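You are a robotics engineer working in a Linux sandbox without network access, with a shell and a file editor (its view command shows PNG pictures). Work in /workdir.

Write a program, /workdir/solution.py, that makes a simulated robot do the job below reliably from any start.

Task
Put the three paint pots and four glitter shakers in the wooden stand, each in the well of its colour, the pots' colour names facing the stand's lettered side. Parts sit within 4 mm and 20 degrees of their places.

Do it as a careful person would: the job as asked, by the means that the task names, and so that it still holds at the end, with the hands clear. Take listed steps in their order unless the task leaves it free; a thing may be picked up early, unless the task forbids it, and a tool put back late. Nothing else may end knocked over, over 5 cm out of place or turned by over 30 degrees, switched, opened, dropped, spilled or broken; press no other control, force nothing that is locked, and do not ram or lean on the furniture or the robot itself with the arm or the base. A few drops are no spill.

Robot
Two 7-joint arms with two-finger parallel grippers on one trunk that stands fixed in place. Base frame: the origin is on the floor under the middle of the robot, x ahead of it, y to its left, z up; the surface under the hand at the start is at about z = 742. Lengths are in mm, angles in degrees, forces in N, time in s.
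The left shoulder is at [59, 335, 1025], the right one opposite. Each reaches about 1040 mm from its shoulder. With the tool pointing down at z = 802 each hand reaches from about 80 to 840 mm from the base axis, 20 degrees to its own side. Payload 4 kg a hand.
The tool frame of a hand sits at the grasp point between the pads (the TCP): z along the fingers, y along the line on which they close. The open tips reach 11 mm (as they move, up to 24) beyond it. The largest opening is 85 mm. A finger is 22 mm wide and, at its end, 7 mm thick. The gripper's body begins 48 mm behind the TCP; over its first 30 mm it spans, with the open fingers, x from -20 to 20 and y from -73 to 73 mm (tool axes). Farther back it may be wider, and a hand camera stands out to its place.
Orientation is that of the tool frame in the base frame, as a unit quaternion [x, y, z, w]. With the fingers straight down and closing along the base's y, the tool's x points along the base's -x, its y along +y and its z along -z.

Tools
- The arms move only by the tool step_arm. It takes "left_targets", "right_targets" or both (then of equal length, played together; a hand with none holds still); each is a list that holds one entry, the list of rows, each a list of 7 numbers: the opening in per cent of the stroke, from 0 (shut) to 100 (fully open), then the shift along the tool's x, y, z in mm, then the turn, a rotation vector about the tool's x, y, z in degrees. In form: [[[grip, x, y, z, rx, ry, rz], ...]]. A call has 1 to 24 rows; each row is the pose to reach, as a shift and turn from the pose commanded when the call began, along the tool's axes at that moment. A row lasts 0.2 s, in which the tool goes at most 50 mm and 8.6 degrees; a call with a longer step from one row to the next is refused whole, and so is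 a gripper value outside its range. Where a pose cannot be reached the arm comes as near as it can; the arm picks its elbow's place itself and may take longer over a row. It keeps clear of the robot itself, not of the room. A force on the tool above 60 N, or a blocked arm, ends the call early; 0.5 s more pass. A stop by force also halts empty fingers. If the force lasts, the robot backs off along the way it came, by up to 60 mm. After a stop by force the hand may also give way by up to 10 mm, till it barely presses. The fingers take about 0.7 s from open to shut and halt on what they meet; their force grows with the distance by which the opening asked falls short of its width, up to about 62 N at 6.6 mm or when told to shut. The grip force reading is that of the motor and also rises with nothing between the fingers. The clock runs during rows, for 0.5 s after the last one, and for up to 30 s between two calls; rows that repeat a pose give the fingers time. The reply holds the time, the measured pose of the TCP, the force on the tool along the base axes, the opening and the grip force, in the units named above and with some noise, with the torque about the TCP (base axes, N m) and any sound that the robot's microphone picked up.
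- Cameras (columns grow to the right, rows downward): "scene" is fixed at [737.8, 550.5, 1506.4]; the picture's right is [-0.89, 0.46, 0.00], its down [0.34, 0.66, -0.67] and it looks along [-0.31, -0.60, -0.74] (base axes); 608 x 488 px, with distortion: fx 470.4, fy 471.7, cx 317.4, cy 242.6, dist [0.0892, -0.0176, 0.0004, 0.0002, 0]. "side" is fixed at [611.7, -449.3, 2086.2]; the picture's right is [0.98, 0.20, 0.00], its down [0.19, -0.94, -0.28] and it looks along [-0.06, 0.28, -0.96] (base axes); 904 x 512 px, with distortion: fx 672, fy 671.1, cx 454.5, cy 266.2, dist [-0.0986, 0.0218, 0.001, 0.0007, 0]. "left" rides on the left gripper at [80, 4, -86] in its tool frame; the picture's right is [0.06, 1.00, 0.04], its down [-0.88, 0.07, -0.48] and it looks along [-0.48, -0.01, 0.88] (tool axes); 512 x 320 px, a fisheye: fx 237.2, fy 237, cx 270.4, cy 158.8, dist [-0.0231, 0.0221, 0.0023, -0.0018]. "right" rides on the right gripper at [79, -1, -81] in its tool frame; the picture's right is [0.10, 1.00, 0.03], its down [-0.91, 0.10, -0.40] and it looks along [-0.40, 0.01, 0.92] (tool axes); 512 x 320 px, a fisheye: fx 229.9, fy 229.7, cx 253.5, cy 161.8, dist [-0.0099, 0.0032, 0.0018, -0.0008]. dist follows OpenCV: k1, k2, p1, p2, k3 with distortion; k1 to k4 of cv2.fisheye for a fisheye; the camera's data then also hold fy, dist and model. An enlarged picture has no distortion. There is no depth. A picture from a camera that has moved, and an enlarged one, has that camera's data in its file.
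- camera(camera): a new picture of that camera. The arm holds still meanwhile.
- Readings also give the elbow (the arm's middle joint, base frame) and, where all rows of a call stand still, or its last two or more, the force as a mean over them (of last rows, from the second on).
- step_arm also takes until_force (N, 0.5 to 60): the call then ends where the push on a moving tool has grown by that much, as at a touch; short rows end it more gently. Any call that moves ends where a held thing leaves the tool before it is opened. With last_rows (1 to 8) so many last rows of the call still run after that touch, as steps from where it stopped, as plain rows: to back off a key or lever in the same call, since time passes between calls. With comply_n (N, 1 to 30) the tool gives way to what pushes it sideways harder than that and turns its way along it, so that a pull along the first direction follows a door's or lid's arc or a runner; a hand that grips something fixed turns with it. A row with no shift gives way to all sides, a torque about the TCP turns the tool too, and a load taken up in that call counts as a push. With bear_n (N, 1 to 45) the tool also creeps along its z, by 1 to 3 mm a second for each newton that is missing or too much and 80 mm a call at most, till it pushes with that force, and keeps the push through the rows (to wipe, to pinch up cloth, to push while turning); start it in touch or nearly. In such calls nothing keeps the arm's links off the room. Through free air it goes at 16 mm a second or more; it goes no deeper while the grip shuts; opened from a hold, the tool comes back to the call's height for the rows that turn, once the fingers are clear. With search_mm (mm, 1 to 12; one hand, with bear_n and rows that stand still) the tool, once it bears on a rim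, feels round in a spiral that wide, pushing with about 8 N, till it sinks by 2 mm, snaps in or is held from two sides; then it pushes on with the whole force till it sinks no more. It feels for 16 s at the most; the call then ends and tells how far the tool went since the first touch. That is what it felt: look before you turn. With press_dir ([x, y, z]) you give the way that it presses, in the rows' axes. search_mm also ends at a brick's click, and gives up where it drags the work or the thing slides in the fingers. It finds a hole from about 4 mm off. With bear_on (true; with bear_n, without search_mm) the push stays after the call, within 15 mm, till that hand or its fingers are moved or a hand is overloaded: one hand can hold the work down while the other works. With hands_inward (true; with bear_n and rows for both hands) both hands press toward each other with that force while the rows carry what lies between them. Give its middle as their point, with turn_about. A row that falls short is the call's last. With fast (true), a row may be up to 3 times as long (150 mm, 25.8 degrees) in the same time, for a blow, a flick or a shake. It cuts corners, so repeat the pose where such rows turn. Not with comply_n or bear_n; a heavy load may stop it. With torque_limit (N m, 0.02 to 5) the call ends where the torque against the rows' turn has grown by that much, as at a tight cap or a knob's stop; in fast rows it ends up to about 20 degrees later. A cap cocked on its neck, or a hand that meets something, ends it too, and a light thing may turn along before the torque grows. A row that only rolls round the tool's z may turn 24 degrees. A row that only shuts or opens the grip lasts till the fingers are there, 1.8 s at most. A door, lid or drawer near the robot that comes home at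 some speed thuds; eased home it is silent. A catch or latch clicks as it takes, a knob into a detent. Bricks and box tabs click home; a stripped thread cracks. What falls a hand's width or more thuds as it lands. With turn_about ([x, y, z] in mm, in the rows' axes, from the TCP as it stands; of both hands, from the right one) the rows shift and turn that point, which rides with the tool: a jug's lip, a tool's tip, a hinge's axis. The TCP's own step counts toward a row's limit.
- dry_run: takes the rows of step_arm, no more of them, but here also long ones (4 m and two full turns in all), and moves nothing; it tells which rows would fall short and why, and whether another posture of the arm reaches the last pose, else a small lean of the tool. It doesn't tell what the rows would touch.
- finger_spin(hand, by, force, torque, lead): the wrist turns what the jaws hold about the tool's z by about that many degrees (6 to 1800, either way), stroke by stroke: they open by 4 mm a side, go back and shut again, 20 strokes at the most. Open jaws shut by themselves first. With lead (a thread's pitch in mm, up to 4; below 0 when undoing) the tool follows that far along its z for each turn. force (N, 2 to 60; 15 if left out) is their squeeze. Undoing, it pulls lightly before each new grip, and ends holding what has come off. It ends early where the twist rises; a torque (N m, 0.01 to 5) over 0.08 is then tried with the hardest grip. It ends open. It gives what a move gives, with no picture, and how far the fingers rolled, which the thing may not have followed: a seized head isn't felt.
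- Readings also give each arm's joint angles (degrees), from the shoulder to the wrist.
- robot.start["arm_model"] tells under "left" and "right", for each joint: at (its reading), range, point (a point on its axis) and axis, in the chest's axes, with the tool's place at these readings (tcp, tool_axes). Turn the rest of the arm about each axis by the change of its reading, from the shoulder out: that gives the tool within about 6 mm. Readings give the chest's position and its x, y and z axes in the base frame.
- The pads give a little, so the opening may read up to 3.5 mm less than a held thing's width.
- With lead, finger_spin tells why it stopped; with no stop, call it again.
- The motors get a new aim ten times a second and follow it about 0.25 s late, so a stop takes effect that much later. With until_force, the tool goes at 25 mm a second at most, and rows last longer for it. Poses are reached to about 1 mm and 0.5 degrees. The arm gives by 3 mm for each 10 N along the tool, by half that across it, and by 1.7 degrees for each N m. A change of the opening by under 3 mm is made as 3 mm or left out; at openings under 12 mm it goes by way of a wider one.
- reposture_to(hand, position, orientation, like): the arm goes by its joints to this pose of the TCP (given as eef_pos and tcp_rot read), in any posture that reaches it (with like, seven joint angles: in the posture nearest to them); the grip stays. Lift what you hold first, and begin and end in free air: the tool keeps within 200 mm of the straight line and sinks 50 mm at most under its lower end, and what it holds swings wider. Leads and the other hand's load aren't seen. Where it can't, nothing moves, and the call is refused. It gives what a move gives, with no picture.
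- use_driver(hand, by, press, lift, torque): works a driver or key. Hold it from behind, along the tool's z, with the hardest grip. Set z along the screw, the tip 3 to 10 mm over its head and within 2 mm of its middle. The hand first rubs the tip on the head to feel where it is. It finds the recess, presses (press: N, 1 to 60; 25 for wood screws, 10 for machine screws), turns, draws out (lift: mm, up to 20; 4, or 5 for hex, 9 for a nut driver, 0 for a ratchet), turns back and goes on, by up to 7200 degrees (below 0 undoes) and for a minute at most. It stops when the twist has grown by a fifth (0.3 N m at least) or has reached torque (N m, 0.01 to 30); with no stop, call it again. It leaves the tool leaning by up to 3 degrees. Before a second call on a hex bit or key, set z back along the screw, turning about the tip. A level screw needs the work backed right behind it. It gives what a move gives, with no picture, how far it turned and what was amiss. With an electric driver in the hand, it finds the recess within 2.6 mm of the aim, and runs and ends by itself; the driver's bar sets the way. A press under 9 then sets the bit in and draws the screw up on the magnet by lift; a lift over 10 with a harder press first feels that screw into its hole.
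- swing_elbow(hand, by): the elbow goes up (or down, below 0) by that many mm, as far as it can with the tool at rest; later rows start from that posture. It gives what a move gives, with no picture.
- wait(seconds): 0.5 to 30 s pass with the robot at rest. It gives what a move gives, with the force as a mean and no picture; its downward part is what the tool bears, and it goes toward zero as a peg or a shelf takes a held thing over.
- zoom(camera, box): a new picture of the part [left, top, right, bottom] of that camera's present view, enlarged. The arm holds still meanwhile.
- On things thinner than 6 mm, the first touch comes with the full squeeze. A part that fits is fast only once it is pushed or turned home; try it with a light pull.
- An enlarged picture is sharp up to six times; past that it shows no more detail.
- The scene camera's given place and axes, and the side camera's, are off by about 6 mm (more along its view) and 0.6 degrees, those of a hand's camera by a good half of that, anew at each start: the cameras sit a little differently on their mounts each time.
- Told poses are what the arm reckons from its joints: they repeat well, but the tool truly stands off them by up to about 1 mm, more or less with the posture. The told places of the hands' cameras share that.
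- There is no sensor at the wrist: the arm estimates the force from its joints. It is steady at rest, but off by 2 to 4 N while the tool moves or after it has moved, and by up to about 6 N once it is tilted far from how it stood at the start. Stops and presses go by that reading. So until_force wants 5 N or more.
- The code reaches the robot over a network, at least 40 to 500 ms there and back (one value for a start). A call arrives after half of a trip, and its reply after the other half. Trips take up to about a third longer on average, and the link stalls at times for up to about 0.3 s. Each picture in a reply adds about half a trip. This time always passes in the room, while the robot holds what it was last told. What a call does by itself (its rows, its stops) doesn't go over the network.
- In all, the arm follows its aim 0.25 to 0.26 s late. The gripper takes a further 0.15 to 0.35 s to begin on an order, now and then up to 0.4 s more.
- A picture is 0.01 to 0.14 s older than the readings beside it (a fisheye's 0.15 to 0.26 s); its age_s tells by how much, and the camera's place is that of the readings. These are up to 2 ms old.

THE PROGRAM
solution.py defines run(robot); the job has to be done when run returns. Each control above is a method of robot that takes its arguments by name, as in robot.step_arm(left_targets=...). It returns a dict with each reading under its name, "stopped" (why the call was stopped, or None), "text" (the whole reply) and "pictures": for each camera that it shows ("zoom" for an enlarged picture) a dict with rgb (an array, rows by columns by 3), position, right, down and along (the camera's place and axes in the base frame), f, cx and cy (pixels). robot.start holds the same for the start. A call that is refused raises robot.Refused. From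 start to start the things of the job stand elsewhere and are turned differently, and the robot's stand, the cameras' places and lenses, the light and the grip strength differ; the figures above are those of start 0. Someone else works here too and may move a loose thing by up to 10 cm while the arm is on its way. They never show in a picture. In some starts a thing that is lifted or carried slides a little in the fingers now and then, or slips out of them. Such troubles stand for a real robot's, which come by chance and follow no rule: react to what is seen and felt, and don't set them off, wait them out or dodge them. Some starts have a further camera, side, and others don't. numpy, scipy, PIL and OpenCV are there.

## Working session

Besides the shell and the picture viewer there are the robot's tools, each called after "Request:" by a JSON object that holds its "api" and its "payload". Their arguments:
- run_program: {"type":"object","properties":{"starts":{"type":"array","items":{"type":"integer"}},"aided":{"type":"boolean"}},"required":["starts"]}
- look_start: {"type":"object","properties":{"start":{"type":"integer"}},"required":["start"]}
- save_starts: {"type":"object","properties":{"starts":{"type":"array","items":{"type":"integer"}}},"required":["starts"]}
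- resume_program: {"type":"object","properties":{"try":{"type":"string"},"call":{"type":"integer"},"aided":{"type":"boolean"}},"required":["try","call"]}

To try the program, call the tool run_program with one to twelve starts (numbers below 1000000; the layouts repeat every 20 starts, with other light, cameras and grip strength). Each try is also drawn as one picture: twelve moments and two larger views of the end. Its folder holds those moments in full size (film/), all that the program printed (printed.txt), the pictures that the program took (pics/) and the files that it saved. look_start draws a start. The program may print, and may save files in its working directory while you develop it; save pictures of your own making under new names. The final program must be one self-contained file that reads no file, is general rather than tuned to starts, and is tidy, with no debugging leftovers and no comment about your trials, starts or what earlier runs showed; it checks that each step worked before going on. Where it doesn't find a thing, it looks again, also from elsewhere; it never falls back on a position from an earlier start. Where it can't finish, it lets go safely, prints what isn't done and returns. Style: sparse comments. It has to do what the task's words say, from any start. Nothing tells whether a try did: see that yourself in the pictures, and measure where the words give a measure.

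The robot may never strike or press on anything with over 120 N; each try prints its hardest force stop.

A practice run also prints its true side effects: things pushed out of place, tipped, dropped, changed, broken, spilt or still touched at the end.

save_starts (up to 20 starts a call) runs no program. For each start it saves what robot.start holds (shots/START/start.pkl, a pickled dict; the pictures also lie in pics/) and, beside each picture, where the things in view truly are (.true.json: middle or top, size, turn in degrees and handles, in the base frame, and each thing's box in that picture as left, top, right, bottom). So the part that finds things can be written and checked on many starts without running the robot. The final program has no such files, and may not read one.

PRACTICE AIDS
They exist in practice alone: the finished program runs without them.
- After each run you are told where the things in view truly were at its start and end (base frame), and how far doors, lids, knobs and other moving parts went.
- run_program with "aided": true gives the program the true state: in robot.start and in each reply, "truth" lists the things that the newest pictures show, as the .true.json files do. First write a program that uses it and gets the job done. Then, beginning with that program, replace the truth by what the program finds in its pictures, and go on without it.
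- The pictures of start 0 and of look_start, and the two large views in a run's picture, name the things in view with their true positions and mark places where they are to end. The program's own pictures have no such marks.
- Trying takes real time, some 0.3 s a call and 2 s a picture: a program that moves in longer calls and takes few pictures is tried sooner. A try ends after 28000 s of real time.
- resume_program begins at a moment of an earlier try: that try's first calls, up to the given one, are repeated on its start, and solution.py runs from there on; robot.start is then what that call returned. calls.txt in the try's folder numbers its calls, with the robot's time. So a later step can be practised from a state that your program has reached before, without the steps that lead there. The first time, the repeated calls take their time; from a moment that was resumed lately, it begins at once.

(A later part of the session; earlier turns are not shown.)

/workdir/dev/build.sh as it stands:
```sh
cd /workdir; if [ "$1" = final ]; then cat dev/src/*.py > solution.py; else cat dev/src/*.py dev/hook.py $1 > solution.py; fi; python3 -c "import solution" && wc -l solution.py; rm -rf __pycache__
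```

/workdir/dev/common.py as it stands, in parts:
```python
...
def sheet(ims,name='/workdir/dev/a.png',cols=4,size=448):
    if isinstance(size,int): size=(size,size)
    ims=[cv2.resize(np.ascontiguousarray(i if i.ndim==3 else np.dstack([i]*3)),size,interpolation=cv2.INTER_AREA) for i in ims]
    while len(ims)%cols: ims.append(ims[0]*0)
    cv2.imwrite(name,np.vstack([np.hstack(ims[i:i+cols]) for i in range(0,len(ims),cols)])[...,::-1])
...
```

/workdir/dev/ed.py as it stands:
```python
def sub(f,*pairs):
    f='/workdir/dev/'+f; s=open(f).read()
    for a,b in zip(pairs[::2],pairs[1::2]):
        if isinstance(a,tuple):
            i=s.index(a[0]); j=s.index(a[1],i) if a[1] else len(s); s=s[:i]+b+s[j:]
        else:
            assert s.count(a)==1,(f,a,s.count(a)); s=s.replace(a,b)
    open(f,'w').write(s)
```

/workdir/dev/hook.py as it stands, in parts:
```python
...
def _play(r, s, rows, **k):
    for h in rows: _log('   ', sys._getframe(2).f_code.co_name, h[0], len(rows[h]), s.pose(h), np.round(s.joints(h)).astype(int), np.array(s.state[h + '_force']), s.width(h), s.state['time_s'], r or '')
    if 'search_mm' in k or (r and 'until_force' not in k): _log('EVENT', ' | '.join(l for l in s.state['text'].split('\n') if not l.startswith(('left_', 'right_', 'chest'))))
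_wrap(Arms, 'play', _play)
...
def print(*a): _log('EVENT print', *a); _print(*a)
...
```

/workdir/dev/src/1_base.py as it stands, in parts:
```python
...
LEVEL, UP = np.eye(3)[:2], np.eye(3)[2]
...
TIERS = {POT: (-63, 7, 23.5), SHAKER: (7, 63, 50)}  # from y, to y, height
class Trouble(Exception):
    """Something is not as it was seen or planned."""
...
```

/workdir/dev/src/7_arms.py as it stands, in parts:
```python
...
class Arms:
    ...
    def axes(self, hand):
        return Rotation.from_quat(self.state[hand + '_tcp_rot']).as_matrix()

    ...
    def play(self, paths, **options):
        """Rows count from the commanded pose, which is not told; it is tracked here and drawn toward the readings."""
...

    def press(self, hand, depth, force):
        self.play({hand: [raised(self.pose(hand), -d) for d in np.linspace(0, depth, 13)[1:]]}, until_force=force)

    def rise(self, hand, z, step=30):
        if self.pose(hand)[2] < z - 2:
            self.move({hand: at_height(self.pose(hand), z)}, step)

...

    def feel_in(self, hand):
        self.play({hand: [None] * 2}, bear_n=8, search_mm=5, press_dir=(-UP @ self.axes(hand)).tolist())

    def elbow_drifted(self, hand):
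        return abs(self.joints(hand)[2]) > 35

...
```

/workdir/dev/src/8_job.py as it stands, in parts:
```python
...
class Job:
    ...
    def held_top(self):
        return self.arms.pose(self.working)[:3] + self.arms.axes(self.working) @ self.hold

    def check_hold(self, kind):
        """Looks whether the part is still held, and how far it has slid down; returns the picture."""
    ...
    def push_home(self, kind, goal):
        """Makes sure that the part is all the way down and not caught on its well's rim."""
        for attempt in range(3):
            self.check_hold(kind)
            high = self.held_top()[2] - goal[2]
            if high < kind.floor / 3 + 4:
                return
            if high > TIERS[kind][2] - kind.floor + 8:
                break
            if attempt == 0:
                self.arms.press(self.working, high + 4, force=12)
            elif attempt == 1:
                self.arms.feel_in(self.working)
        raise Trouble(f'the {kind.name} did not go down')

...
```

Request:
{"api": "run_program", "payload": {"starts": [112,115,119,200,201,202,204,205,206,207]}}

```text
start 112: the program ran to its end; ended at 599 s after 356 calls; force stops 0; side effects: none; picture: runs/011_start112/film.png
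truly, at the start (base frame, mm): paint stand middle [609.0, -122.0, 719.0], turned -86.0 degrees; pot of red paint middle [436.0, -384.0, 719.0], turned -170.0 degrees; pot of white paint middle [467.0, -117.0, 719.0], turned -6.0 degrees; pot of purple paint middle [691.0, 156.0, 719.0], turned 117.0 degrees; pink glitter shaker middle [611.0, 250.0, 732.0], turned 52.0 degrees; gold glitter shaker middle [439.0, -60.0, 732.0], turned -95.0 degrees; teal glitter shaker middle [464.0, -203.0, 732.0], turned -32.0 degrees; black glitter shaker middle [576.0, 151.0, 732.0], turned -147.0 degrees; bottle cap middle [575.0, -416.0, 805.0], turned -73.0 degrees; bottle cap middle [588.0, -345.0, 805.0], turned -84.0 degrees; bottle cap middle [692.0, -365.0, 805.0], turned -120.0 degrees; bottle cap middle [657.0, -272.0, 805.0], turned -99.0 degrees; bottle of yellow paint middle [575.0, -416.0, 753.0], turned -73.0 degrees; bottle of orange paint middle [588.0, -345.0, 753.0], turned -84.0 degrees; pot lid middle [436.0, -384.0, 740.0], turned -170.0 degrees; bottle of blue paint middle [692.0, -365.0, 753.0], turned -120.0 degrees
truly, at the end (base frame, mm): paint stand middle [609.0, -122.0, 719.0], turned -86.0 degrees; pot of red paint middle [578.0, -54.0, 727.0], turned -85.0 degrees; pot of white paint middle [583.0, -123.0, 727.0], turned -84.0 degrees; pot of purple paint middle [587.0, -193.0, 727.0], turned -84.0 degrees; pink glitter shaker middle [636.0, -41.0, 756.0], turned 52.0 degrees; gold glitter shaker middle [639.0, -94.0, 756.0], turned -95.0 degrees; teal glitter shaker middle [642.0, -146.0, 756.0], turned -43.0 degrees; black glitter shaker middle [646.0, -198.0, 756.0], turned -174.0 degrees; bottle cap middle [575.0, -416.0, 805.0], turned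 -73.0 degrees; bottle cap middle [588.0, -345.0, 805.0], turned -84.0 degrees; mixing beaker middle [411.0, -543.0, 742.0], turned -154.0 degrees; bottle of yellow paint middle [575.0, -416.0, 753.0], turned -73.0 degrees; bottle cap middle [692.0, -365.0, 805.0], turned -120.0 degrees; bottle of orange paint middle [588.0, -345.0, 753.0], turned -84.0 degrees; bottle cap middle [657.0, -272.0, 805.0], turned -99.0 degrees; turntable plate middle [681.0, -573.0, 740.0], turned to 0.0 degrees (shut 0.0, open 360.0)
truly, parts that move: turntable plate turns from 0 (shut) to 360 (open) degrees: 0 at the start, 0 to 0 on the way, 0 at the end

start 115: the program ran to its end; ended at 550 s after 256 calls; force stops 0; side effects: none; picture: runs/011_start115/film.png
truly, at the start (base frame, mm): paint stand middle [646.0, -76.0, 768.0], turned -95.0 degrees; pot of red paint middle [695.0, 273.0, 768.0], turned -175.0 degrees; pot of white paint middle [797.0, 267.0, 768.0], turned 39.0 degrees; pot of purple paint middle [692.0, 396.0, 768.0], turned 47.0 degrees; gold glitter shaker middle [553.0, -303.0, 782.0], turned 21.0 degrees; teal glitter shaker middle [512.0, 11.0, 782.0], turned -98.0 degrees; pink glitter shaker middle [519.0, -401.0, 782.0], turned -46.0 degrees; black glitter shaker middle [617.0, -297.0, 782.0], turned -88.0 degrees; wooden stirring stick middle [683.0, 112.0, 815.0], turned 11.0 degrees; brush jar middle [695.0, 104.0, 799.0], turned 3.0 degrees; pot lid middle [695.0, 273.0, 791.0], turned -175.0 degrees; bottle cap middle [677.0, -313.0, 860.0], turned -88.0 degrees; bottle cap middle [661.0, -236.0, 860.0], turned -120.0 degrees; bottle cap middle [674.0, -422.0, 860.0], turned -113.0 degrees; pot lid middle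 [692.0, 396.0, 791.0], turned 47.0 degrees; pot lid middle [797.0, 267.0, 791.0], turned 39.0 degrees
truly, at the end (base frame, mm): paint stand middle [646.0, -76.0, 768.0], turned -95.0 degrees; pot of red paint middle [624.0, 1.0, 776.0], turned -97.0 degrees; pot of white paint middle [618.0, -74.0, 776.0], turned -94.0 degrees; pot of purple paint middle [611.0, -149.0, 776.0], turned -98.0 degrees; gold glitter shaker middle [688.0, 4.0, 808.0], turned 44.0 degrees; teal glitter shaker middle [683.0, -51.0, 808.0], turned -99.0 degrees; pink glitter shaker middle [678.0, -107.0, 808.0], turned -47.0 degrees; black glitter shaker middle [673.0, -164.0, 808.0], turned -30.0 degrees; bottle cap middle [674.0, -422.0, 860.0], turned -113.0 degrees; bottle cap middle [677.0, -313.0, 860.0], turned -88.0 degrees; bottle of yellow paint middle [674.0, -422.0, 805.0], turned -113.0 degrees; bottle cap middle [757.0, -412.0, 860.0], turned -31.0 degrees; turntable plate middle [706.0, -546.0, 791.0], turned to -0.0 degrees (shut 0.0, open 360.0); bottle cap middle [661.0, -236.0, 860.0], turned -120.0 degrees; bottle of orange paint middle [677.0, -313.0, 805.0], turned -88.0 degrees; painting turntable middle [706.0, -546.0, 763.0], turned -44.0 degrees
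truly, parts that move: turntable plate turns from 0 (shut) to 360 (open) degrees: -0 at the start, -0 to -0 on the way, -0 at the end

start 119: the program ran to its end; ended at 492 s after 261 calls; force stops 0; side effects: none; picture: runs/011_start119/film.png
truly, at the start (base frame, mm): paint stand middle [579.0, -123.0, 763.0], turned -82.0 degrees; pot of red paint middle [399.0, -458.0, 763.0], turned -65.0 degrees; pot of white paint middle [756.0, 178.0, 763.0], turned 92.0 degrees; pot of purple paint middle [637.0, 362.0, 763.0], turned 117.0 degrees; gold glitter shaker middle [484.0, -285.0, 777.0], turned -58.0 degrees; pink glitter shaker middle [591.0, 251.0, 777.0], turned 56.0 degrees; teal glitter shaker middle [434.0, -97.0, 777.0], turned 118.0 degrees; black glitter shaker middle [434.0, -348.0, 777.0], turned -61.0 degrees; bottle cap middle [541.0, -386.0, 855.0], turned -80.0 degrees; bottle cap middle [566.0, -321.0, 855.0], turned -123.0 degrees; bottle of yellow paint middle [541.0, -386.0, 800.0], turned -80.0 degrees; bottle cap middle [633.0, -275.0, 855.0], turned -126.0 degrees; bottle cap middle [665.0, -355.0, 855.0], turned -79.0 degrees; bottle of orange paint middle [566.0, -321.0, 800.0], turned -123.0 degrees; pot lid middle [399.0, -458.0, 786.0], turned -65.0 degrees; bottle of green paint middle [633.0, -275.0, 800.0], turned -126.0 degrees
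truly, at the end (base frame, mm): paint stand middle [579.0, -123.0, 763.0], turned -82.0 degrees; pot of red paint middle [541.0, -53.0, 771.0], turned -85.0 degrees; pot of white paint middle [551.0, -127.0, 771.0], turned -80.0 degrees; pot of purple paint middle [560.0, -201.0, 771.0], turned -87.0 degrees; gold glitter shaker middle [602.0, -36.0, 803.0], turned -81.0 degrees; pink glitter shaker middle [610.0, -91.0, 803.0], turned 55.0 degrees; teal glitter shaker middle [618.0, -147.0, 803.0], turned 120.0 degrees; black glitter shaker middle [625.0, -202.0, 803.0], turned -70.0 degrees; bottle cap middle [541.0, -386.0, 855.0], turned -80.0 degrees; mixing beaker middle [457.0, 440.0, 788.0], turned -96.0 degrees; bottle cap middle [566.0, -321.0, 855.0], turned -123.0 degrees; bottle of yellow paint middle [541.0, -386.0, 800.0], turned -80.0 degrees; bottle cap middle [665.0, -355.0, 855.0], turned -79.0 degrees; turntable plate middle [596.0, -599.0, 787.0], turned to -0.0 degrees (shut 0.0, open 360.0); bottle of orange paint middle [566.0, -321.0, 800.0], turned -123.0 degrees; bottle cap middle [633.0, -275.0, 855.0], turned -126.0 degrees
truly, parts that move: turntable plate turns from 0 (shut) to 360 (open) degrees: -0 at the start, -0 to -0 on the way, -0 at the end

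start 200: the program ran to its end; ended at 454 s after 255 calls; force stops 0; side effects: none; picture: runs/011_start200/film.png
truly, at the start (base frame, mm): paint stand middle [585.0, -131.0, 767.0], turned -86.0 degrees; pot of red paint middle [523.0, -378.0, 767.0], turned -89.0 degrees; pot of white paint middle [669.0, 170.0, 767.0], turned -4.0 degrees; pot of purple paint middle [566.0, 206.0, 767.0], turned -50.0 degrees; teal glitter shaker middle [460.0, -355.0, 781.0], turned -29.0 degrees; gold glitter shaker middle [642.0, 291.0, 781.0], turned -91.0 degrees; pink glitter shaker middle [516.0, 59.0, 781.0], turned 14.0 degrees; black glitter shaker middle [394.0, -225.0, 781.0], turned -136.0 degrees; bottle cap middle [613.0, -367.0, 859.0], turned -99.0 degrees; bottle cap middle [672.0, -320.0, 859.0], turned -43.0 degrees; pot lid middle [523.0, -378.0, 789.0], turned -89.0 degrees; bottle cap middle [616.0, -458.0, 859.0], turned -91.0 degrees; bottle of orange paint middle [613.0, -367.0, 803.0], turned -99.0 degrees; pot lid middle [566.0, 206.0, 789.0], turned -50.0 degrees; bottle of green paint middle [672.0, -320.0, 803.0], turned -43.0 degrees; wooden stirring stick middle [630.0, 73.0, 815.0], turned -6.0 degrees
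truly, at the end (base frame, mm): paint stand middle [585.0, -131.0, 767.0], turned -86.0 degrees; pot of red paint middle [553.0, -59.0, 775.0], turned -89.0 degrees; pot of white paint middle [557.0, -133.0, 775.0], turned -85.0 degrees; pot of purple paint middle [563.0, -208.0, 775.0], turned -86.0 degrees; teal glitter shaker middle [614.0, -45.0, 807.0], turned -30.0 degrees; gold glitter shaker middle [618.0, -102.0, 807.0], turned -94.0 degrees; pink glitter shaker middle [621.0, -157.0, 807.0], turned -34.0 degrees; black glitter shaker middle [626.0, -214.0, 807.0], turned -137.0 degrees; bottle cap middle [616.0, -458.0, 859.0], turned -91.0 degrees; bottle cap middle [613.0, -367.0, 859.0], turned -99.0 degrees; mixing beaker middle [527.0, 434.0, 792.0], turned 88.0 degrees; bottle of yellow paint middle [616.0, -458.0, 803.0], turned -91.0 degrees; bottle cap middle [706.0, -433.0, 859.0], turned -82.0 degrees; bottle of orange paint middle [613.0, -367.0, 803.0], turned -99.0 degrees; bottle cap middle [672.0, -320.0, 859.0], turned -43.0 degrees; bottle of blue paint middle [706.0, -433.0, 803.0], turned -82.0 degrees
truly, parts that move: turntable plate turns from 0 (shut) to 360 (open) degrees: -0 at the start, -0 to -0 on the way, -0 at the end

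start 201: the program ran to its end; ended at 504 s after 238 calls; force stops 0; side effects: none; picture: runs/011_start201/film.png
truly, at the start (base frame, mm): paint stand middle [635.0, -80.0, 767.0], turned -84.0 degrees; pot of red paint middle [408.0, -85.0, 767.0], turned 72.0 degrees; pot of white paint middle [468.0, -198.0, 767.0], turned 116.0 degrees; pot of purple paint middle [765.0, 179.0, 767.0], turned 109.0 degrees; teal glitter shaker middle [645.0, 282.0, 781.0], turned -82.0 degrees; pink glitter shaker middle [648.0, 431.0, 781.0], turned -141.0 degrees; gold glitter shaker middle [453.0, -349.0, 781.0], turned 133.0 degrees; black glitter shaker middle [471.0, -52.0, 781.0], turned 108.0 degrees; bottle cap middle [583.0, -349.0, 859.0], turned -135.0 degrees; bottle cap middle [645.0, -297.0, 859.0], turned -102.0 degrees; bottle cap middle [670.0, -413.0, 859.0], turned -115.0 degrees; bottle of yellow paint middle [583.0, -349.0, 803.0], turned -135.0 degrees; bottle cap middle [654.0, -230.0, 859.0], turned -97.0 degrees; bottle of orange paint middle [645.0, -297.0, 803.0], turned -102.0 degrees; bottle of blue paint middle [670.0, -413.0, 803.0], turned -115.0 degrees; pot lid middle [468.0, -198.0, 789.0], turned 116.0 degrees
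truly, at the end (base frame, mm): paint stand middle [635.0, -79.0, 767.0], turned -84.0 degrees; pot of red paint middle [599.0, -8.0, 775.0], turned -83.0 degrees; pot of white paint middle [607.0, -83.0, 775.0], turned -85.0 degrees; pot of purple paint middle [615.0, -157.0, 775.0], turned -83.0 degrees; teal glitter shaker middle [661.0, 7.0, 807.0], turned -81.0 degrees; pink glitter shaker middle [666.0, -48.0, 807.0], turned -141.0 degrees; gold glitter shaker middle [673.0, -104.0, 807.0], turned 133.0 degrees; black glitter shaker middle [678.0, -159.0, 807.0], turned 108.0 degrees; bottle cap middle [583.0, -349.0, 859.0], turned -135.0 degrees; mixing beaker middle [446.0, 474.0, 792.0], turned 72.0 degrees; bottle cap middle [670.0, -413.0, 859.0], turned -115.0 degrees; bottle of yellow paint middle [583.0, -349.0, 803.0], turned -135.0 degrees; bottle cap middle [645.0, -297.0, 859.0], turned -102.0 degrees; turntable plate middle [673.0, -543.0, 787.0], turned to -0.0 degrees (shut 0.0, open 360.0); bottle of blue paint middle [670.0, -413.0, 803.0], turned -115.0 degrees; painting turntable middle [673.0, -543.0, 761.0], turned -53.0 degrees
truly, parts that move: turntable plate turns from 0 (shut) to 360 (open) degrees: -0 at the start, -0 to -0 on the way, -0 at the end

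start 202: the program ran to its end; ended at 550 s after 237 calls; force stops 0; side effects: none; picture: runs/011_start202/film.png
truly, at the start (base frame, mm): paint stand middle [593.0, 8.0, 767.0], turned -83.0 degrees; pot of red paint middle [716.0, 348.0, 767.0], turned 102.0 degrees; pot of white paint middle [362.0, -83.0, 767.0], turned 178.0 degrees; pot of purple paint middle [508.0, -274.0, 767.0], turned -152.0 degrees; gold glitter shaker middle [610.0, 478.0, 781.0], turned 160.0 degrees; teal glitter shaker middle [601.0, 284.0, 781.0], turned 91.0 degrees; pink glitter shaker middle [484.0, -12.0, 781.0], turned 93.0 degrees; black glitter shaker middle [549.0, -195.0, 781.0], turned 13.0 degrees; wooden stirring stick middle [633.0, 224.0, 819.0], turned -10.0 degrees; pot lid middle [362.0, -83.0, 790.0], turned 178.0 degrees; bottle cap middle [652.0, -142.0, 859.0], turned -85.0 degrees; bottle cap middle [623.0, -210.0, 859.0], turned -96.0 degrees; brush jar middle [642.0, 211.0, 802.0], turned -18.0 degrees; mixing beaker middle [438.0, 410.0, 792.0], turned 97.0 degrees; bottle cap middle [584.0, -298.0, 859.0], turned -41.0 degrees; bottle of green paint middle [652.0, -142.0, 804.0], turned -85.0 degrees
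truly, at the end (base frame, mm): paint stand middle [593.0, 8.0, 767.0], turned -83.0 degrees; pot of red paint middle [557.0, 80.0, 775.0], turned -84.0 degrees; pot of white paint middle [565.0, 4.0, 775.0], turned -86.0 degrees; pot of purple paint middle [575.0, -69.0, 775.0], turned -82.0 degrees; gold glitter shaker middle [617.0, 96.0, 807.0], turned 161.0 degrees; teal glitter shaker middle [624.0, 41.0, 807.0], turned 100.0 degrees; pink glitter shaker middle [630.0, -15.0, 807.0], turned 126.0 degrees; black glitter shaker middle [637.0, -70.0, 807.0], turned 107.0 degrees; mixing beaker middle [438.0, 410.0, 792.0], turned 97.0 degrees; bottle cap middle [584.0, -298.0, 859.0], turned -41.0 degrees; turntable plate middle [658.0, -426.0, 791.0], turned to -0.0 degrees (shut 0.0, open 360.0); bottle of yellow paint middle [584.0, -298.0, 804.0], turned -41.0 degrees; used-up paint tub middle [639.0, -584.0, 757.0], turned 24.0 degrees; painting turntable middle [658.0, -426.0, 763.0], turned -41.0 degrees; bottle cap middle [698.0, -276.0, 859.0], turned -103.0 degrees; bottle cap middle [623.0, -210.0, 859.0], turned -96.0 degrees
truly, parts that move: turntable plate turns from 0 (shut) to 360 (open) degrees: -0 at the start, -0 to -0 on the way, -0 at the end

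start 204: the program ran to its end; ended at 459 s after 262 calls; force stops 0; side effects: none; picture: runs/011_start204/film.png
truly, at the start (base frame, mm): paint stand middle [602.0, -154.0, 767.0], turned -99.0 degrees; pot of red paint middle [826.0, 174.0, 767.0], turned -36.0 degrees; pot of white paint middle [659.0, 329.0, 767.0], turned -82.0 degrees; pot of purple paint middle [430.0, -456.0, 767.0], turned 175.0 degrees; pink glitter shaker middle [722.0, 164.0, 781.0], turned -12.0 degrees; teal glitter shaker middle [422.0, -333.0, 781.0], turned -158.0 degrees; gold glitter shaker middle [493.0, -211.0, 781.0], turned 40.0 degrees; black glitter shaker middle [455.0, -72.0, 781.0], turned -116.0 degrees; bottle cap middle [602.0, -387.0, 859.0], turned -102.0 degrees; bottle cap middle [670.0, -321.0, 859.0], turned -154.0 degrees; bottle of orange paint middle [602.0, -387.0, 804.0], turned -102.0 degrees; bottle cap middle [565.0, -480.0, 859.0], turned -40.0 degrees; pot lid middle [430.0, -456.0, 790.0], turned 175.0 degrees; bottle of green paint middle [670.0, -321.0, 804.0], turned -154.0 degrees; bottle cap middle [688.0, -430.0, 859.0], turned -98.0 degrees; bottle of yellow paint middle [565.0, -480.0, 804.0], turned -40.0 degrees
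truly, at the end (base frame, mm): paint stand middle [602.0, -154.0, 767.0], turned -99.0 degrees; pot of red paint middle [586.0, -75.0, 775.0], turned -100.0 degrees; pot of white paint middle [574.0, -149.0, 775.0], turned -105.0 degrees; pot of purple paint middle [563.0, -223.0, 775.0], turned -101.0 degrees; pink glitter shaker middle [651.0, -77.0, 807.0], turned -59.0 degrees; teal glitter shaker middle [641.0, -133.0, 807.0], turned -158.0 degrees; gold glitter shaker middle [631.0, -187.0, 807.0], turned -41.0 degrees; black glitter shaker middle [623.0, -243.0, 807.0], turned -116.0 degrees; bottle cap middle [565.0, -480.0, 859.0], turned -40.0 degrees; bottle cap middle [602.0, -387.0, 859.0], turned -102.0 degrees; bottle of yellow paint middle [565.0, -480.0, 804.0], turned -40.0 degrees; bottle cap middle [688.0, -430.0, 859.0], turned -98.0 degrees; bottle of orange paint middle [602.0, -387.0, 804.0], turned -102.0 degrees; turntable plate middle [605.0, -644.0, 792.0], turned to -0.0 degrees (shut 0.0, open 360.0); bottle cap middle [670.0, -321.0, 859.0], turned -154.0 degrees; bottle of blue paint middle [688.0, -430.0, 804.0], turned -98.0 degrees
truly, parts that move: turntable plate turns from 0 (shut) to 360 (open) degrees: -0 at the start, -0 to -0 on the way, -0 at the end

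start 205: the program ran to its end; ended at 493 s after 267 calls; force stops 0; side effects: none; picture: runs/011_start205/film.png
truly, at the start (base frame, mm): paint stand middle [631.0, 8.0, 762.0], turned -87.0 degrees; pot of red paint middle [766.0, 333.0, 762.0], turned 65.0 degrees; pot of white paint middle [523.0, -120.0, 762.0], turned 91.0 degrees; pot of purple paint middle [632.0, 378.0, 762.0], turned 22.0 degrees; gold glitter shaker middle [528.0, -225.0, 776.0], turned 74.0 degrees; teal glitter shaker middle [401.0, -130.0, 776.0], turned 108.0 degrees; pink glitter shaker middle [577.0, -321.0, 776.0], turned 150.0 degrees; black glitter shaker middle [738.0, 216.0, 776.0], turned 139.0 degrees; bottle cap middle [696.0, -296.0, 854.0], turned -53.0 degrees; bottle cap middle [687.0, -223.0, 854.0], turned -74.0 degrees; bottle cap middle [648.0, -157.0, 854.0], turned -60.0 degrees; bottle of yellow paint middle [696.0, -296.0, 799.0], turned -53.0 degrees; bottle of orange paint middle [687.0, -223.0, 799.0], turned -74.0 degrees; wooden stirring stick middle [613.0, 218.0, 809.0], turned -3.0 degrees; bottle cap middle [770.0, -232.0, 854.0], turned -60.0 degrees; bottle of green paint middle [648.0, -157.0, 799.0], turned -60.0 degrees
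truly, at the end (base frame, mm): paint stand middle [633.0, 4.0, 762.0], turned -91.0 degrees; pot of red paint middle [607.0, 80.0, 770.0], turned -87.0 degrees; pot of white paint middle [605.0, 5.0, 770.0], turned -89.0 degrees; pot of purple paint middle [604.0, -69.0, 770.0], turned -89.0 degrees; gold glitter shaker middle [670.0, 88.0, 802.0], turned 86.0 degrees; teal glitter shaker middle [669.0, 31.0, 802.0], turned 108.0 degrees; pink glitter shaker middle [668.0, -24.0, 802.0], turned 149.0 degrees; black glitter shaker middle [666.0, -80.0, 802.0], turned 138.0 degrees; bottle cap middle [696.0, -296.0, 854.0], turned -53.0 degrees; used-up paint tub middle [682.0, -600.0, 752.0], turned 24.0 degrees; turntable plate middle [745.0, -524.0, 782.0], turned to 0.0 degrees (shut 0.0, open 360.0); wooden stirring stick middle [613.0, 218.0, 809.0], turned -3.0 degrees; bottle cap middle [687.0, -223.0, 854.0], turned -74.0 degrees; bottle of yellow paint middle [696.0, -296.0, 799.0], turned -53.0 degrees; sponge middle [754.0, 492.0, 754.0]; painting turntable middle [745.0, -524.0, 756.0], turned -35.0 degrees
truly, parts that move: turntable plate turns from 0 (shut) to 360 (open) degrees: 0 at the start, 0 to 0 on the way, 0 at the end

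start 206: the program ran to its end; ended at 518 s after 322 calls; force stops 0; side effects: none; picture: runs/011_start206/film.png
truly, at the start (base frame, mm): paint stand middle [524.0, -49.0, 757.0], turned -73.0 degrees; pot of red paint middle [695.0, 248.0, 757.0], turned 169.0 degrees; pot of white paint middle [445.0, -234.0, 757.0], turned 122.0 degrees; pot of purple paint middle [533.0, 222.0, 757.0], turned -83.0 degrees; teal glitter shaker middle [576.0, 364.0, 771.0], turned 110.0 degrees; gold glitter shaker middle [460.0, -460.0, 771.0], turned -171.0 degrees; pink glitter shaker middle [468.0, -320.0, 771.0], turned -50.0 degrees; black glitter shaker middle [377.0, -338.0, 771.0], turned 30.0 degrees; bottle cap middle [557.0, -320.0, 849.0], turned -144.0 degrees; bottle cap middle [627.0, -204.0, 849.0], turned -140.0 degrees; bottle cap middle [579.0, -401.0, 849.0], turned -76.0 degrees; pot lid middle [445.0, -234.0, 779.0], turned 122.0 degrees; bottle of orange paint middle [557.0, -320.0, 793.0], turned -144.0 degrees; bottle cap middle [680.0, -338.0, 849.0], turned -34.0 degrees; bottle of green paint middle [627.0, -204.0, 793.0], turned -140.0 degrees; bottle of yellow paint middle [579.0, -401.0, 793.0], turned -76.0 degrees
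truly, at the end (base frame, mm): paint stand middle [524.0, -49.0, 757.0], turned -73.0 degrees; pot of red paint middle [477.0, 15.0, 765.0], turned -74.0 degrees; pot of white paint middle [498.0, -56.0, 765.0], turned -76.0 degrees; pot of purple paint middle [519.0, -128.0, 765.0], turned -70.0 degrees; teal glitter shaker middle [534.0, 41.0, 797.0], turned 110.0 degrees; gold glitter shaker middle [550.0, -12.0, 797.0], turned -170.0 degrees; pink glitter shaker middle [565.0, -66.0, 797.0], turned -1.0 degrees; black glitter shaker middle [582.0, -119.0, 797.0], turned 30.0 degrees; bottle cap middle [579.0, -401.0, 849.0], turned -76.0 degrees; bottle cap middle [557.0, -320.0, 849.0], turned -144.0 degrees; bottle of yellow paint middle [579.0, -401.0, 793.0], turned -76.0 degrees; bottle cap middle [680.0, -338.0, 849.0], turned -34.0 degrees; bottle of orange paint middle [557.0, -320.0, 793.0], turned -144.0 degrees; turntable plate middle [650.0, -584.0, 778.0], turned to -0.0 degrees (shut 0.0, open 360.0); used-up paint tub middle [543.0, -648.0, 746.0], turned 55.0 degrees; painting turntable middle [650.0, -584.0, 751.0], turned 24.0 degrees
truly, parts that move: turntable plate turns from 0 (shut) to 360 (open) degrees: -0 at the start, -0 to -0 on the way, -0 at the end

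start 207: the program ran to its end; ended at 421 s after 233 calls; force stops 0; side effects: none; picture: runs/011_start207/film.png
truly, at the start (base frame, mm): paint stand middle [661.0, 73.0, 767.0], turned -78.0 degrees; pot of red paint middle [646.0, 392.0, 767.0], turned -71.0 degrees; pot of white paint middle [503.0, -32.0, 767.0], turned 16.0 degrees; pot of purple paint middle [762.0, 382.0, 767.0], turned -145.0 degrees; gold glitter shaker middle [655.0, -309.0, 780.0], turned 130.0 degrees; pink glitter shaker middle [556.0, -225.0, 780.0], turned -69.0 degrees; teal glitter shaker middle [602.0, 507.0, 780.0], turned 169.0 degrees; black glitter shaker middle [535.0, 53.0, 780.0], turned -145.0 degrees; wooden stirring stick middle [635.0, 280.0, 815.0], turned 60.0 degrees; mixing beaker middle [477.0, 334.0, 794.0], turned 168.0 degrees; pot lid middle [503.0, -32.0, 788.0], turned 16.0 degrees; brush jar middle [649.0, 284.0, 799.0], turned 52.0 degrees; pot lid middle [646.0, 392.0, 788.0], turned -71.0 degrees; bottle cap middle [747.0, -129.0, 861.0], turned -127.0 degrees; bottle cap middle [744.0, -214.0, 861.0], turned -119.0 degrees; bottle cap middle [783.0, -60.0, 861.0], turned -131.0 degrees
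truly, at the end (base frame, mm): paint stand middle [661.0, 73.0, 767.0], turned -78.0 degrees; pot of red paint middle [617.0, 144.0, 774.0], turned -75.0 degrees; pot of white paint middle [633.0, 67.0, 774.0], turned -80.0 degrees; pot of purple paint middle [649.0, -10.0, 774.0], turned -73.0 degrees; gold glitter shaker middle [679.0, 168.0, 804.0], turned 130.0 degrees; pink glitter shaker middle [692.0, 109.0, 804.0], turned -89.0 degrees; teal glitter shaker middle [704.0, 52.0, 804.0], turned 170.0 degrees; black glitter shaker middle [716.0, -4.0, 804.0], turned -151.0 degrees; mixing beaker middle [477.0, 334.0, 794.0], turned 168.0 degrees; wooden stirring stick middle [635.0, 280.0, 815.0], turned 60.0 degrees; brush jar middle [649.0, 284.0, 799.0], turned 52.0 degrees; used-up paint tub middle [748.0, -517.0, 759.0], turned 26.0 degrees; turntable plate middle [774.0, -391.0, 793.0], turned to -0.0 degrees (shut 0.0, open 360.0); sponge middle [772.0, 577.0, 760.0]; bottle cap middle [744.0, -214.0, 861.0], turned -119.0 degrees; painting turntable middle [774.0, -391.0, 764.0], turned 53.0 degrees
truly, parts that move: turntable plate turns from 0 (shut) to 360 (open) degrees: -0 at the start, -0 to -0 on the way, -0 at the end
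```

```bash
cd /workdir; grep EVENT runs/011_*/log.txt | cut -c1-260; cat > dev/rep.py <<'E'
import sys,glob,re; sys.path.insert(0,'/workdir/dev')
from common import *
ims=[]
for r in sorted(glob.glob(f'/workdir/runs/{sys.argv[1]}_*')):
    L=open(r+'/log.txt').read().split('\n'); sl=[]; sp={}; st=[]
    num=lambda s:[float(x) for x in re.search(r'\[(.*?)\]',s).group(1).split()]
    for l in L:
        if l.startswith('  TOOK'): z=num(l)[2]; sl.append([-z,-z])
        if l.startswith('  HOLD'): sl[-1][1]=min(sl[-1][1],-num(l)[2])
        if l.startswith('  SPOT'): sp.setdefault(l.split()[1],[]).append(float(l.split(']')[1].split()[0]))
        if l.startswith('  STAND'): st.append(float(l.split(']')[1].split()[0]))
    print(r[-3:],'slides',[(a,b) for a,b in sl if a-b>3],{k:min(v) for k,v in sp.items()},'stand',min(st),'moves',len(sl))
    ims.append(cv2.imread(sorted(glob.glob(r+'/pics/*_zoom.png'))[-1])[...,::-1])
sheet(ims,cols=5 if len(ims)<11 else 6,size=300)
E
python3 dev/rep.py 011; grep -E "STAND|MOVE" runs/011_start205/log.txt | cut -c1-130 | head -22
```

```text
runs/011_start204/log.txt:EVENT time_s: 338.8 | left joints allow a turn about the tool's z of: [200.0, -190.0] | the left tool went since the first touch: [0.5, 0.3, -21.8] | stopped in row 2 (left hand): it sank and bears again, or is held from two sides; th
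runs/011_start205/log.txt:EVENT time_s: 158.5 | left joints allow a turn about the tool's z of: [40.0, -350.0] | the left tool went since the first touch: [5.0, -2.9, -0.1]
112 slides [] {'take': 0.57, 'check_hold': 0.41, 'transfer': 0.5, 'check_stand': 0.61} stand 0.42 moves 9
115 slides [] {'take': 0.66, 'check_hold': 0.52, 'transfer': 0.62, 'check_stand': 0.59} stand 0.47 moves 8
119 slides [] {'take': 0.66, 'check_hold': 0.53, 'transfer': 0.57, 'check_stand': 0.59} stand 0.51 moves 8
200 slides [] {'take': 0.62, 'check_hold': 0.54, 'transfer': 0.61, 'check_stand': 0.61} stand 0.51 moves 8
201 slides [] {'take': 0.61, 'check_hold': 0.52, 'transfer': 0.57, 'check_stand': 0.62} stand 0.49 moves 8
202 slides [] {'take': 0.62, 'check_hold': 0.5, 'transfer': 0.57, 'check_stand': 0.6} stand 0.51 moves 7
204 slides [] {'take': 0.65, 'check_hold': 0.54, 'transfer': 0.62, 'check_stand': 0.62} stand 0.47 moves 8
205 slides [] {'take': 0.62, 'check_hold': 0.5, 'transfer': 0.53, 'check_stand': 0.59} stand 0.48 moves 8
206 slides [] {'take': 0.62, 'check_hold': 0.53, 'transfer': 0.56, 'check_stand': 0.58} stand 0.44 moves 7
207 slides [] {'take': 0.64, 'check_hold': 0.51, 'transfer': 0.57, 'check_stand': 0.63} stand 0.48 moves 7
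  STAND 35 [631.9   7.8 273.2  99.7 787.9  98.9] 0.50 None
MOVE 0 None left [766.2 332.6 779.1 156.  -10. ] [600.3  81.  787.1   3.  -10. ] 26.67 -8.41
  STAND 41 [632.4   7.5 273.3  99.7 786.6  98.9] 0.54 None
  STAND 42 [632.4   6.9 273.   99.7 788.1  98.9] 0.60 None
  STAND 46 [633.8   3.6 268.7  99.7 786.6  98.9] 0.55 None
MOVE 2 None left [633.1 377.6 779.2 267.    0. ] [605.2 -70.2 787.1 156.    0. ] 9.50 -10.32
  STAND 54 [632.7   4.8 268.8  99.7 786.9  98.9] 0.54 None
  STAND 55 [632.5   4.5 268.7  99.7 788.1  98.9] 0.57 None
  STAND 57 [632.6   4.3 268.7  99.7 787.1  98.9] 0.58 None
MOVE 1 None left [ 523.4 -119.8  779.2   30.     0. ] [604.7   5.  787.1 210.    0. ] 25.88 -11.41
  STAND 64 [632.4   4.  268.7  99.7 787.2  98.9] 0.57 None
  STAND 65 [632.2   3.9 268.8  99.7 787.4  98.9] 0.56 None
  STAND 67 [632.3   4.2 268.7  99.7 786.3  98.9] 0.57 None
MOVE 3 None left [ 527.2 -224.2  805.5  138.   -10. ] [667.9  87.8 831.2 150.  -10. ] 29.50 -5.61
  STAND 72 [633.6   4.7 268.8  99.7 787.2  98.9] 0.51 None
  STAND 73 [633.6   4.5 268.9  99.7 788.1  98.9] 0.52 None
  STAND 75 [633.5   4.6 268.8  99.7 787.6  98.9] 0.51 None
MOVE 4 None left [ 401.  -128.3  805.5   96.   -10. ] [668.8  33.1 831.2  96.  -10. ] 29.50 -5.42
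  STAND 79 [635.2   4.2 268.9  99.7 788.3  98.9] 0.57 None
  STAND 80 [633.7   4.8 268.7  99.7 787.7  98.9] 0.60 None
  STAND 82 [633.5   4.7 268.7  99.7 787.8  98.9] 0.57 None
MOVE 5 None right [ 577.  -322.1  805.5  258.   -10. ] [667.6 -25.3 831.2 258.  -10. ] 29.50 -5.20
```

View /workdir/dev/a.png

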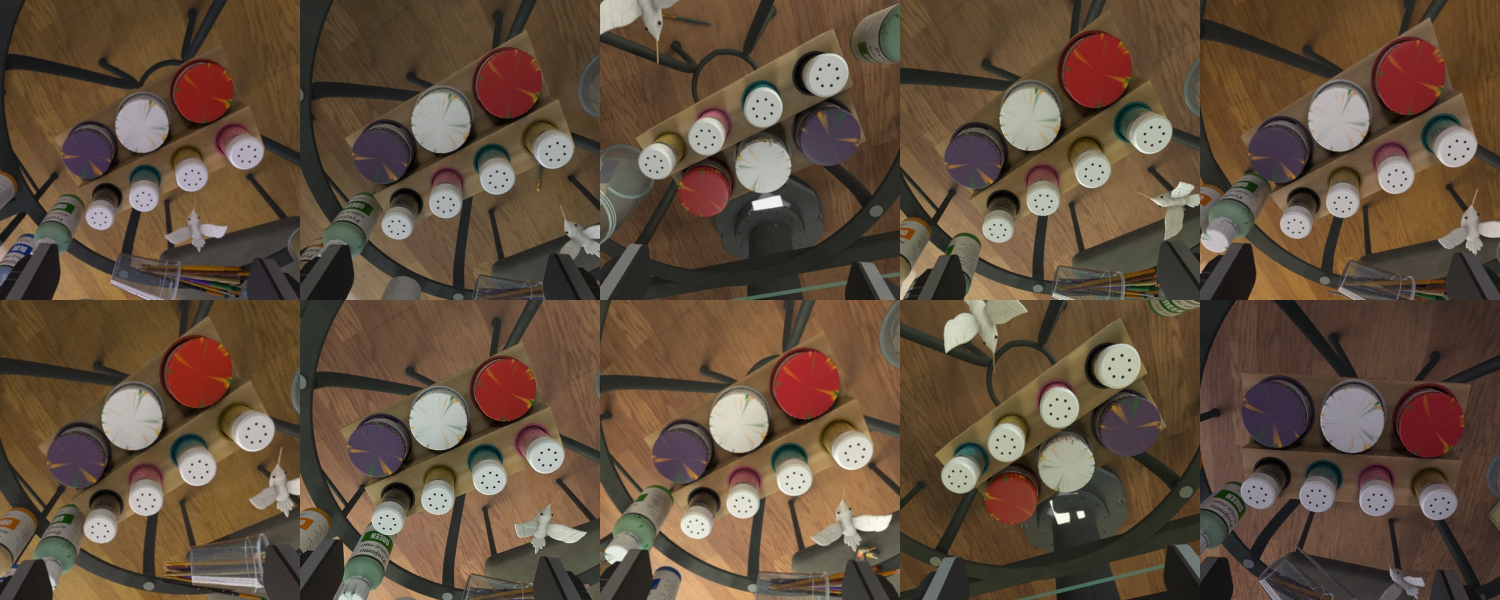

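```bash
cd /workdir; for s in 204 205; do grep -B19 -A3 EVENT runs/011_start$s/log.txt | sed -E 's/\] \[[ 0-9-]+\] \[/] [/' | cut -c1-150; echo; done
```

```text
  SPOT check_hold 73 [720.4 163.9 975. ] 0.95 None None
  HOLD shaker [  3.9   0.1 -10. ] 31.80
    move l 11 [ 647.9  -75.8  965.2 -206.7  -10.2] [ 0.7 -0.3  0.8] 31.80 323.90 
  SPOT check_hold 74 [649.7 -76.8 975.5] 0.93 None None
  HOLD shaker [ 3.9  0.1 -9.7] 31.80
  STAND 74 [ 601.7 -153.7  261.1   99.8  793.2   98.2] 0.47 None
    <genexpr> l 10 [ 647.6  -74.1  874.  -207.2  -10. ] [0.5 1.7 0.8] 31.80 328.20 
  SPOT check_hold 75 [649.5 -75.1 884.2] 0.94 None None
  HOLD shaker [ 3.9  0.1 -9.7] 31.80
  STAND 75 [ 601.8 -154.2  261.2   99.8  793.3   98.2] 0.50 None
    move l 1 [ 647.1  -76.2  874.7 -207.3   -9.9] [ 0.3  1.5 -1.2] 31.80 329.30 
    move l 1 [ 646.5  -75.6  873.9 -206.9   -9.9] [ 0.7  1.8 -0.9] 31.80 330.80 
    <genexpr> l 22 [ 646.8  -75.2  855.9 -206.9   -9.9] [ 0.8  0.3 -0.5] 31.80 333.10 stopped in row 9 (left hand): the force on the tool changed by a
  SPOT check_hold 76 [648.6 -76.3 866.3] 0.95 None None
  HOLD shaker [ 3.9  0.2 -9.9] 31.80
    press l 12 [ 647.1  -75.6  856.6 -206.9   -9.9] [ 0.   0.3 -0.8] 31.80 334.90 stopped in row 6 (left hand): the force on the tool changed by as mu
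  SPOT check_hold 77 [648.9 -76.8 867.3] 0.95 None None
  HOLD shaker [  3.9   0.3 -10.2] 31.80
    feel_in l 2 [ 647.5  -75.   835.1 -206.9  -10. ] [ 0.5 -2.1  0.9] 31.80 338.80 stopped in row 2 (left hand): it sank and bears again, or is held f
EVENT time_s: 338.8 | left joints allow a turn about the tool's z of: [200.0, -190.0] | the left tool went since the first touch: [0.5, 0.3, -21.8] | 
  SPOT check_hold 78 [649.3 -76.2 845.3] 0.95 None None
  HOLD shaker [ 3.9  0.2 -9.7] 31.80
    grip l 2 [ 647.5  -75.   835.1 -206.9  -10. ] [ 0.3 -2.1  1. ] 38.50 340.30 

  TOOK [  2.6   0.  -12.4]
    move l 10 [ 767.2  332.8  933.6 -204.3  -10.1] [ 1.8  1.7 -0.7] 60.00 124.70 
  SPOT check_hold 40 [767.6 332.9 944.4] 0.68 None None
  HOLD pot [  2.2  -0.3 -10.5] 60.00
    move l 23 [600.6  80.5 932.4   3.1 -10.1] [ 1.1 -0.6 -2.3] 60.00 130.10 
  SPOT check_hold 41 [600.3  80.4 944.2] 0.74 None None
  HOLD pot [  2.4  -0.1 -11.5] 60.00
  STAND 41 [632.4   7.5 273.3  99.7 786.6  98.9] 0.54 None
    <genexpr> l 12 [600.8  81.5 818.4   3.2 -10.2] [ 0.2 -1.  -1.2] 60.00 135.50 
  SPOT check_hold 42 [600.5  80.9 830.5] 0.73 None None
  HOLD pot [  2.5  -0.6 -11.8] 60.00
  STAND 42 [632.4   6.9 273.   99.7 788.1  98.9] 0.60 None
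    <genexpr> l 19 [600.8  80.8 797.8   3.2 -10.1] [ 1.5 -0.7  2.9] 60.00 138.20 stopped in row 10 (left hand): the force on the tool changed by as mu
  SPOT check_hold 43 [600.5  80.4 809.6] 0.72 None None
  HOLD pot [  2.4  -0.4 -11.5] 60.00
    press l 12 [600.5  80.7 796.9   3.2  -9.8] [ 2.1 -1.2  0.2] 60.00 140.50 stopped in row 7 (left hand): the force on the tool changed by as much as
  SPOT check_hold 44 [600.1  80.4 808.5] 0.71 None None
  HOLD pot [  2.4  -0.4 -11.3] 60.00
    feel_in l 2 [606.4  78.1 786.9   3.3  -9.8] [2.6 6.5 5.1] 60.00 158.50 
EVENT time_s: 158.5 | left joints allow a turn about the tool's z of: [40.0, -350.0] | the left tool went since the first touch: [5.0, -2.9, -0.1]
  SPOT check_hold 45 [606.   77.9 798.7] 0.71 None None
  HOLD pot [  2.4  -0.2 -11.6] 60.00
    grip l 2 [606.4  78.2 786.8   3.3  -9.9] [ 2.2  1.7 -1.5] 66.00 160.30 
```

```bash
cd /workdir/dev; python3 - <<'E'
from ed import sub
sub('src/7_arms.py',
("    def press(","    def rise("),"",
("    def feel_in(","    def elbow_drifted"),
'''    def press(self, hand, **options):
        self.play({hand: [None] * 5}, bear_n=8, press_dir=(-UP @ self.axes(hand)).tolist(), **options)

''')
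sub('src/8_job.py',
("        for attempt in range(3):\n            self.check_hold","        raise Trouble(f'the {kind.name} did not go down"),
'''        for remedy in ({}, {'search_mm': 4}, None):
            self.check_hold(kind)
            high = self.held_top()[2] - goal[2]
            if high < kind.floor / 3 + 4:
                return
            if remedy is None or high > TIERS[kind][2] - kind.floor + 8:
                break
            self.arms.press(self.working, **remedy)
''')
sub('hook.py',"if 'search_mm' in k","if 'bear_n' in k")
E
sh build.sh
```

```text
1201 solution.py
```

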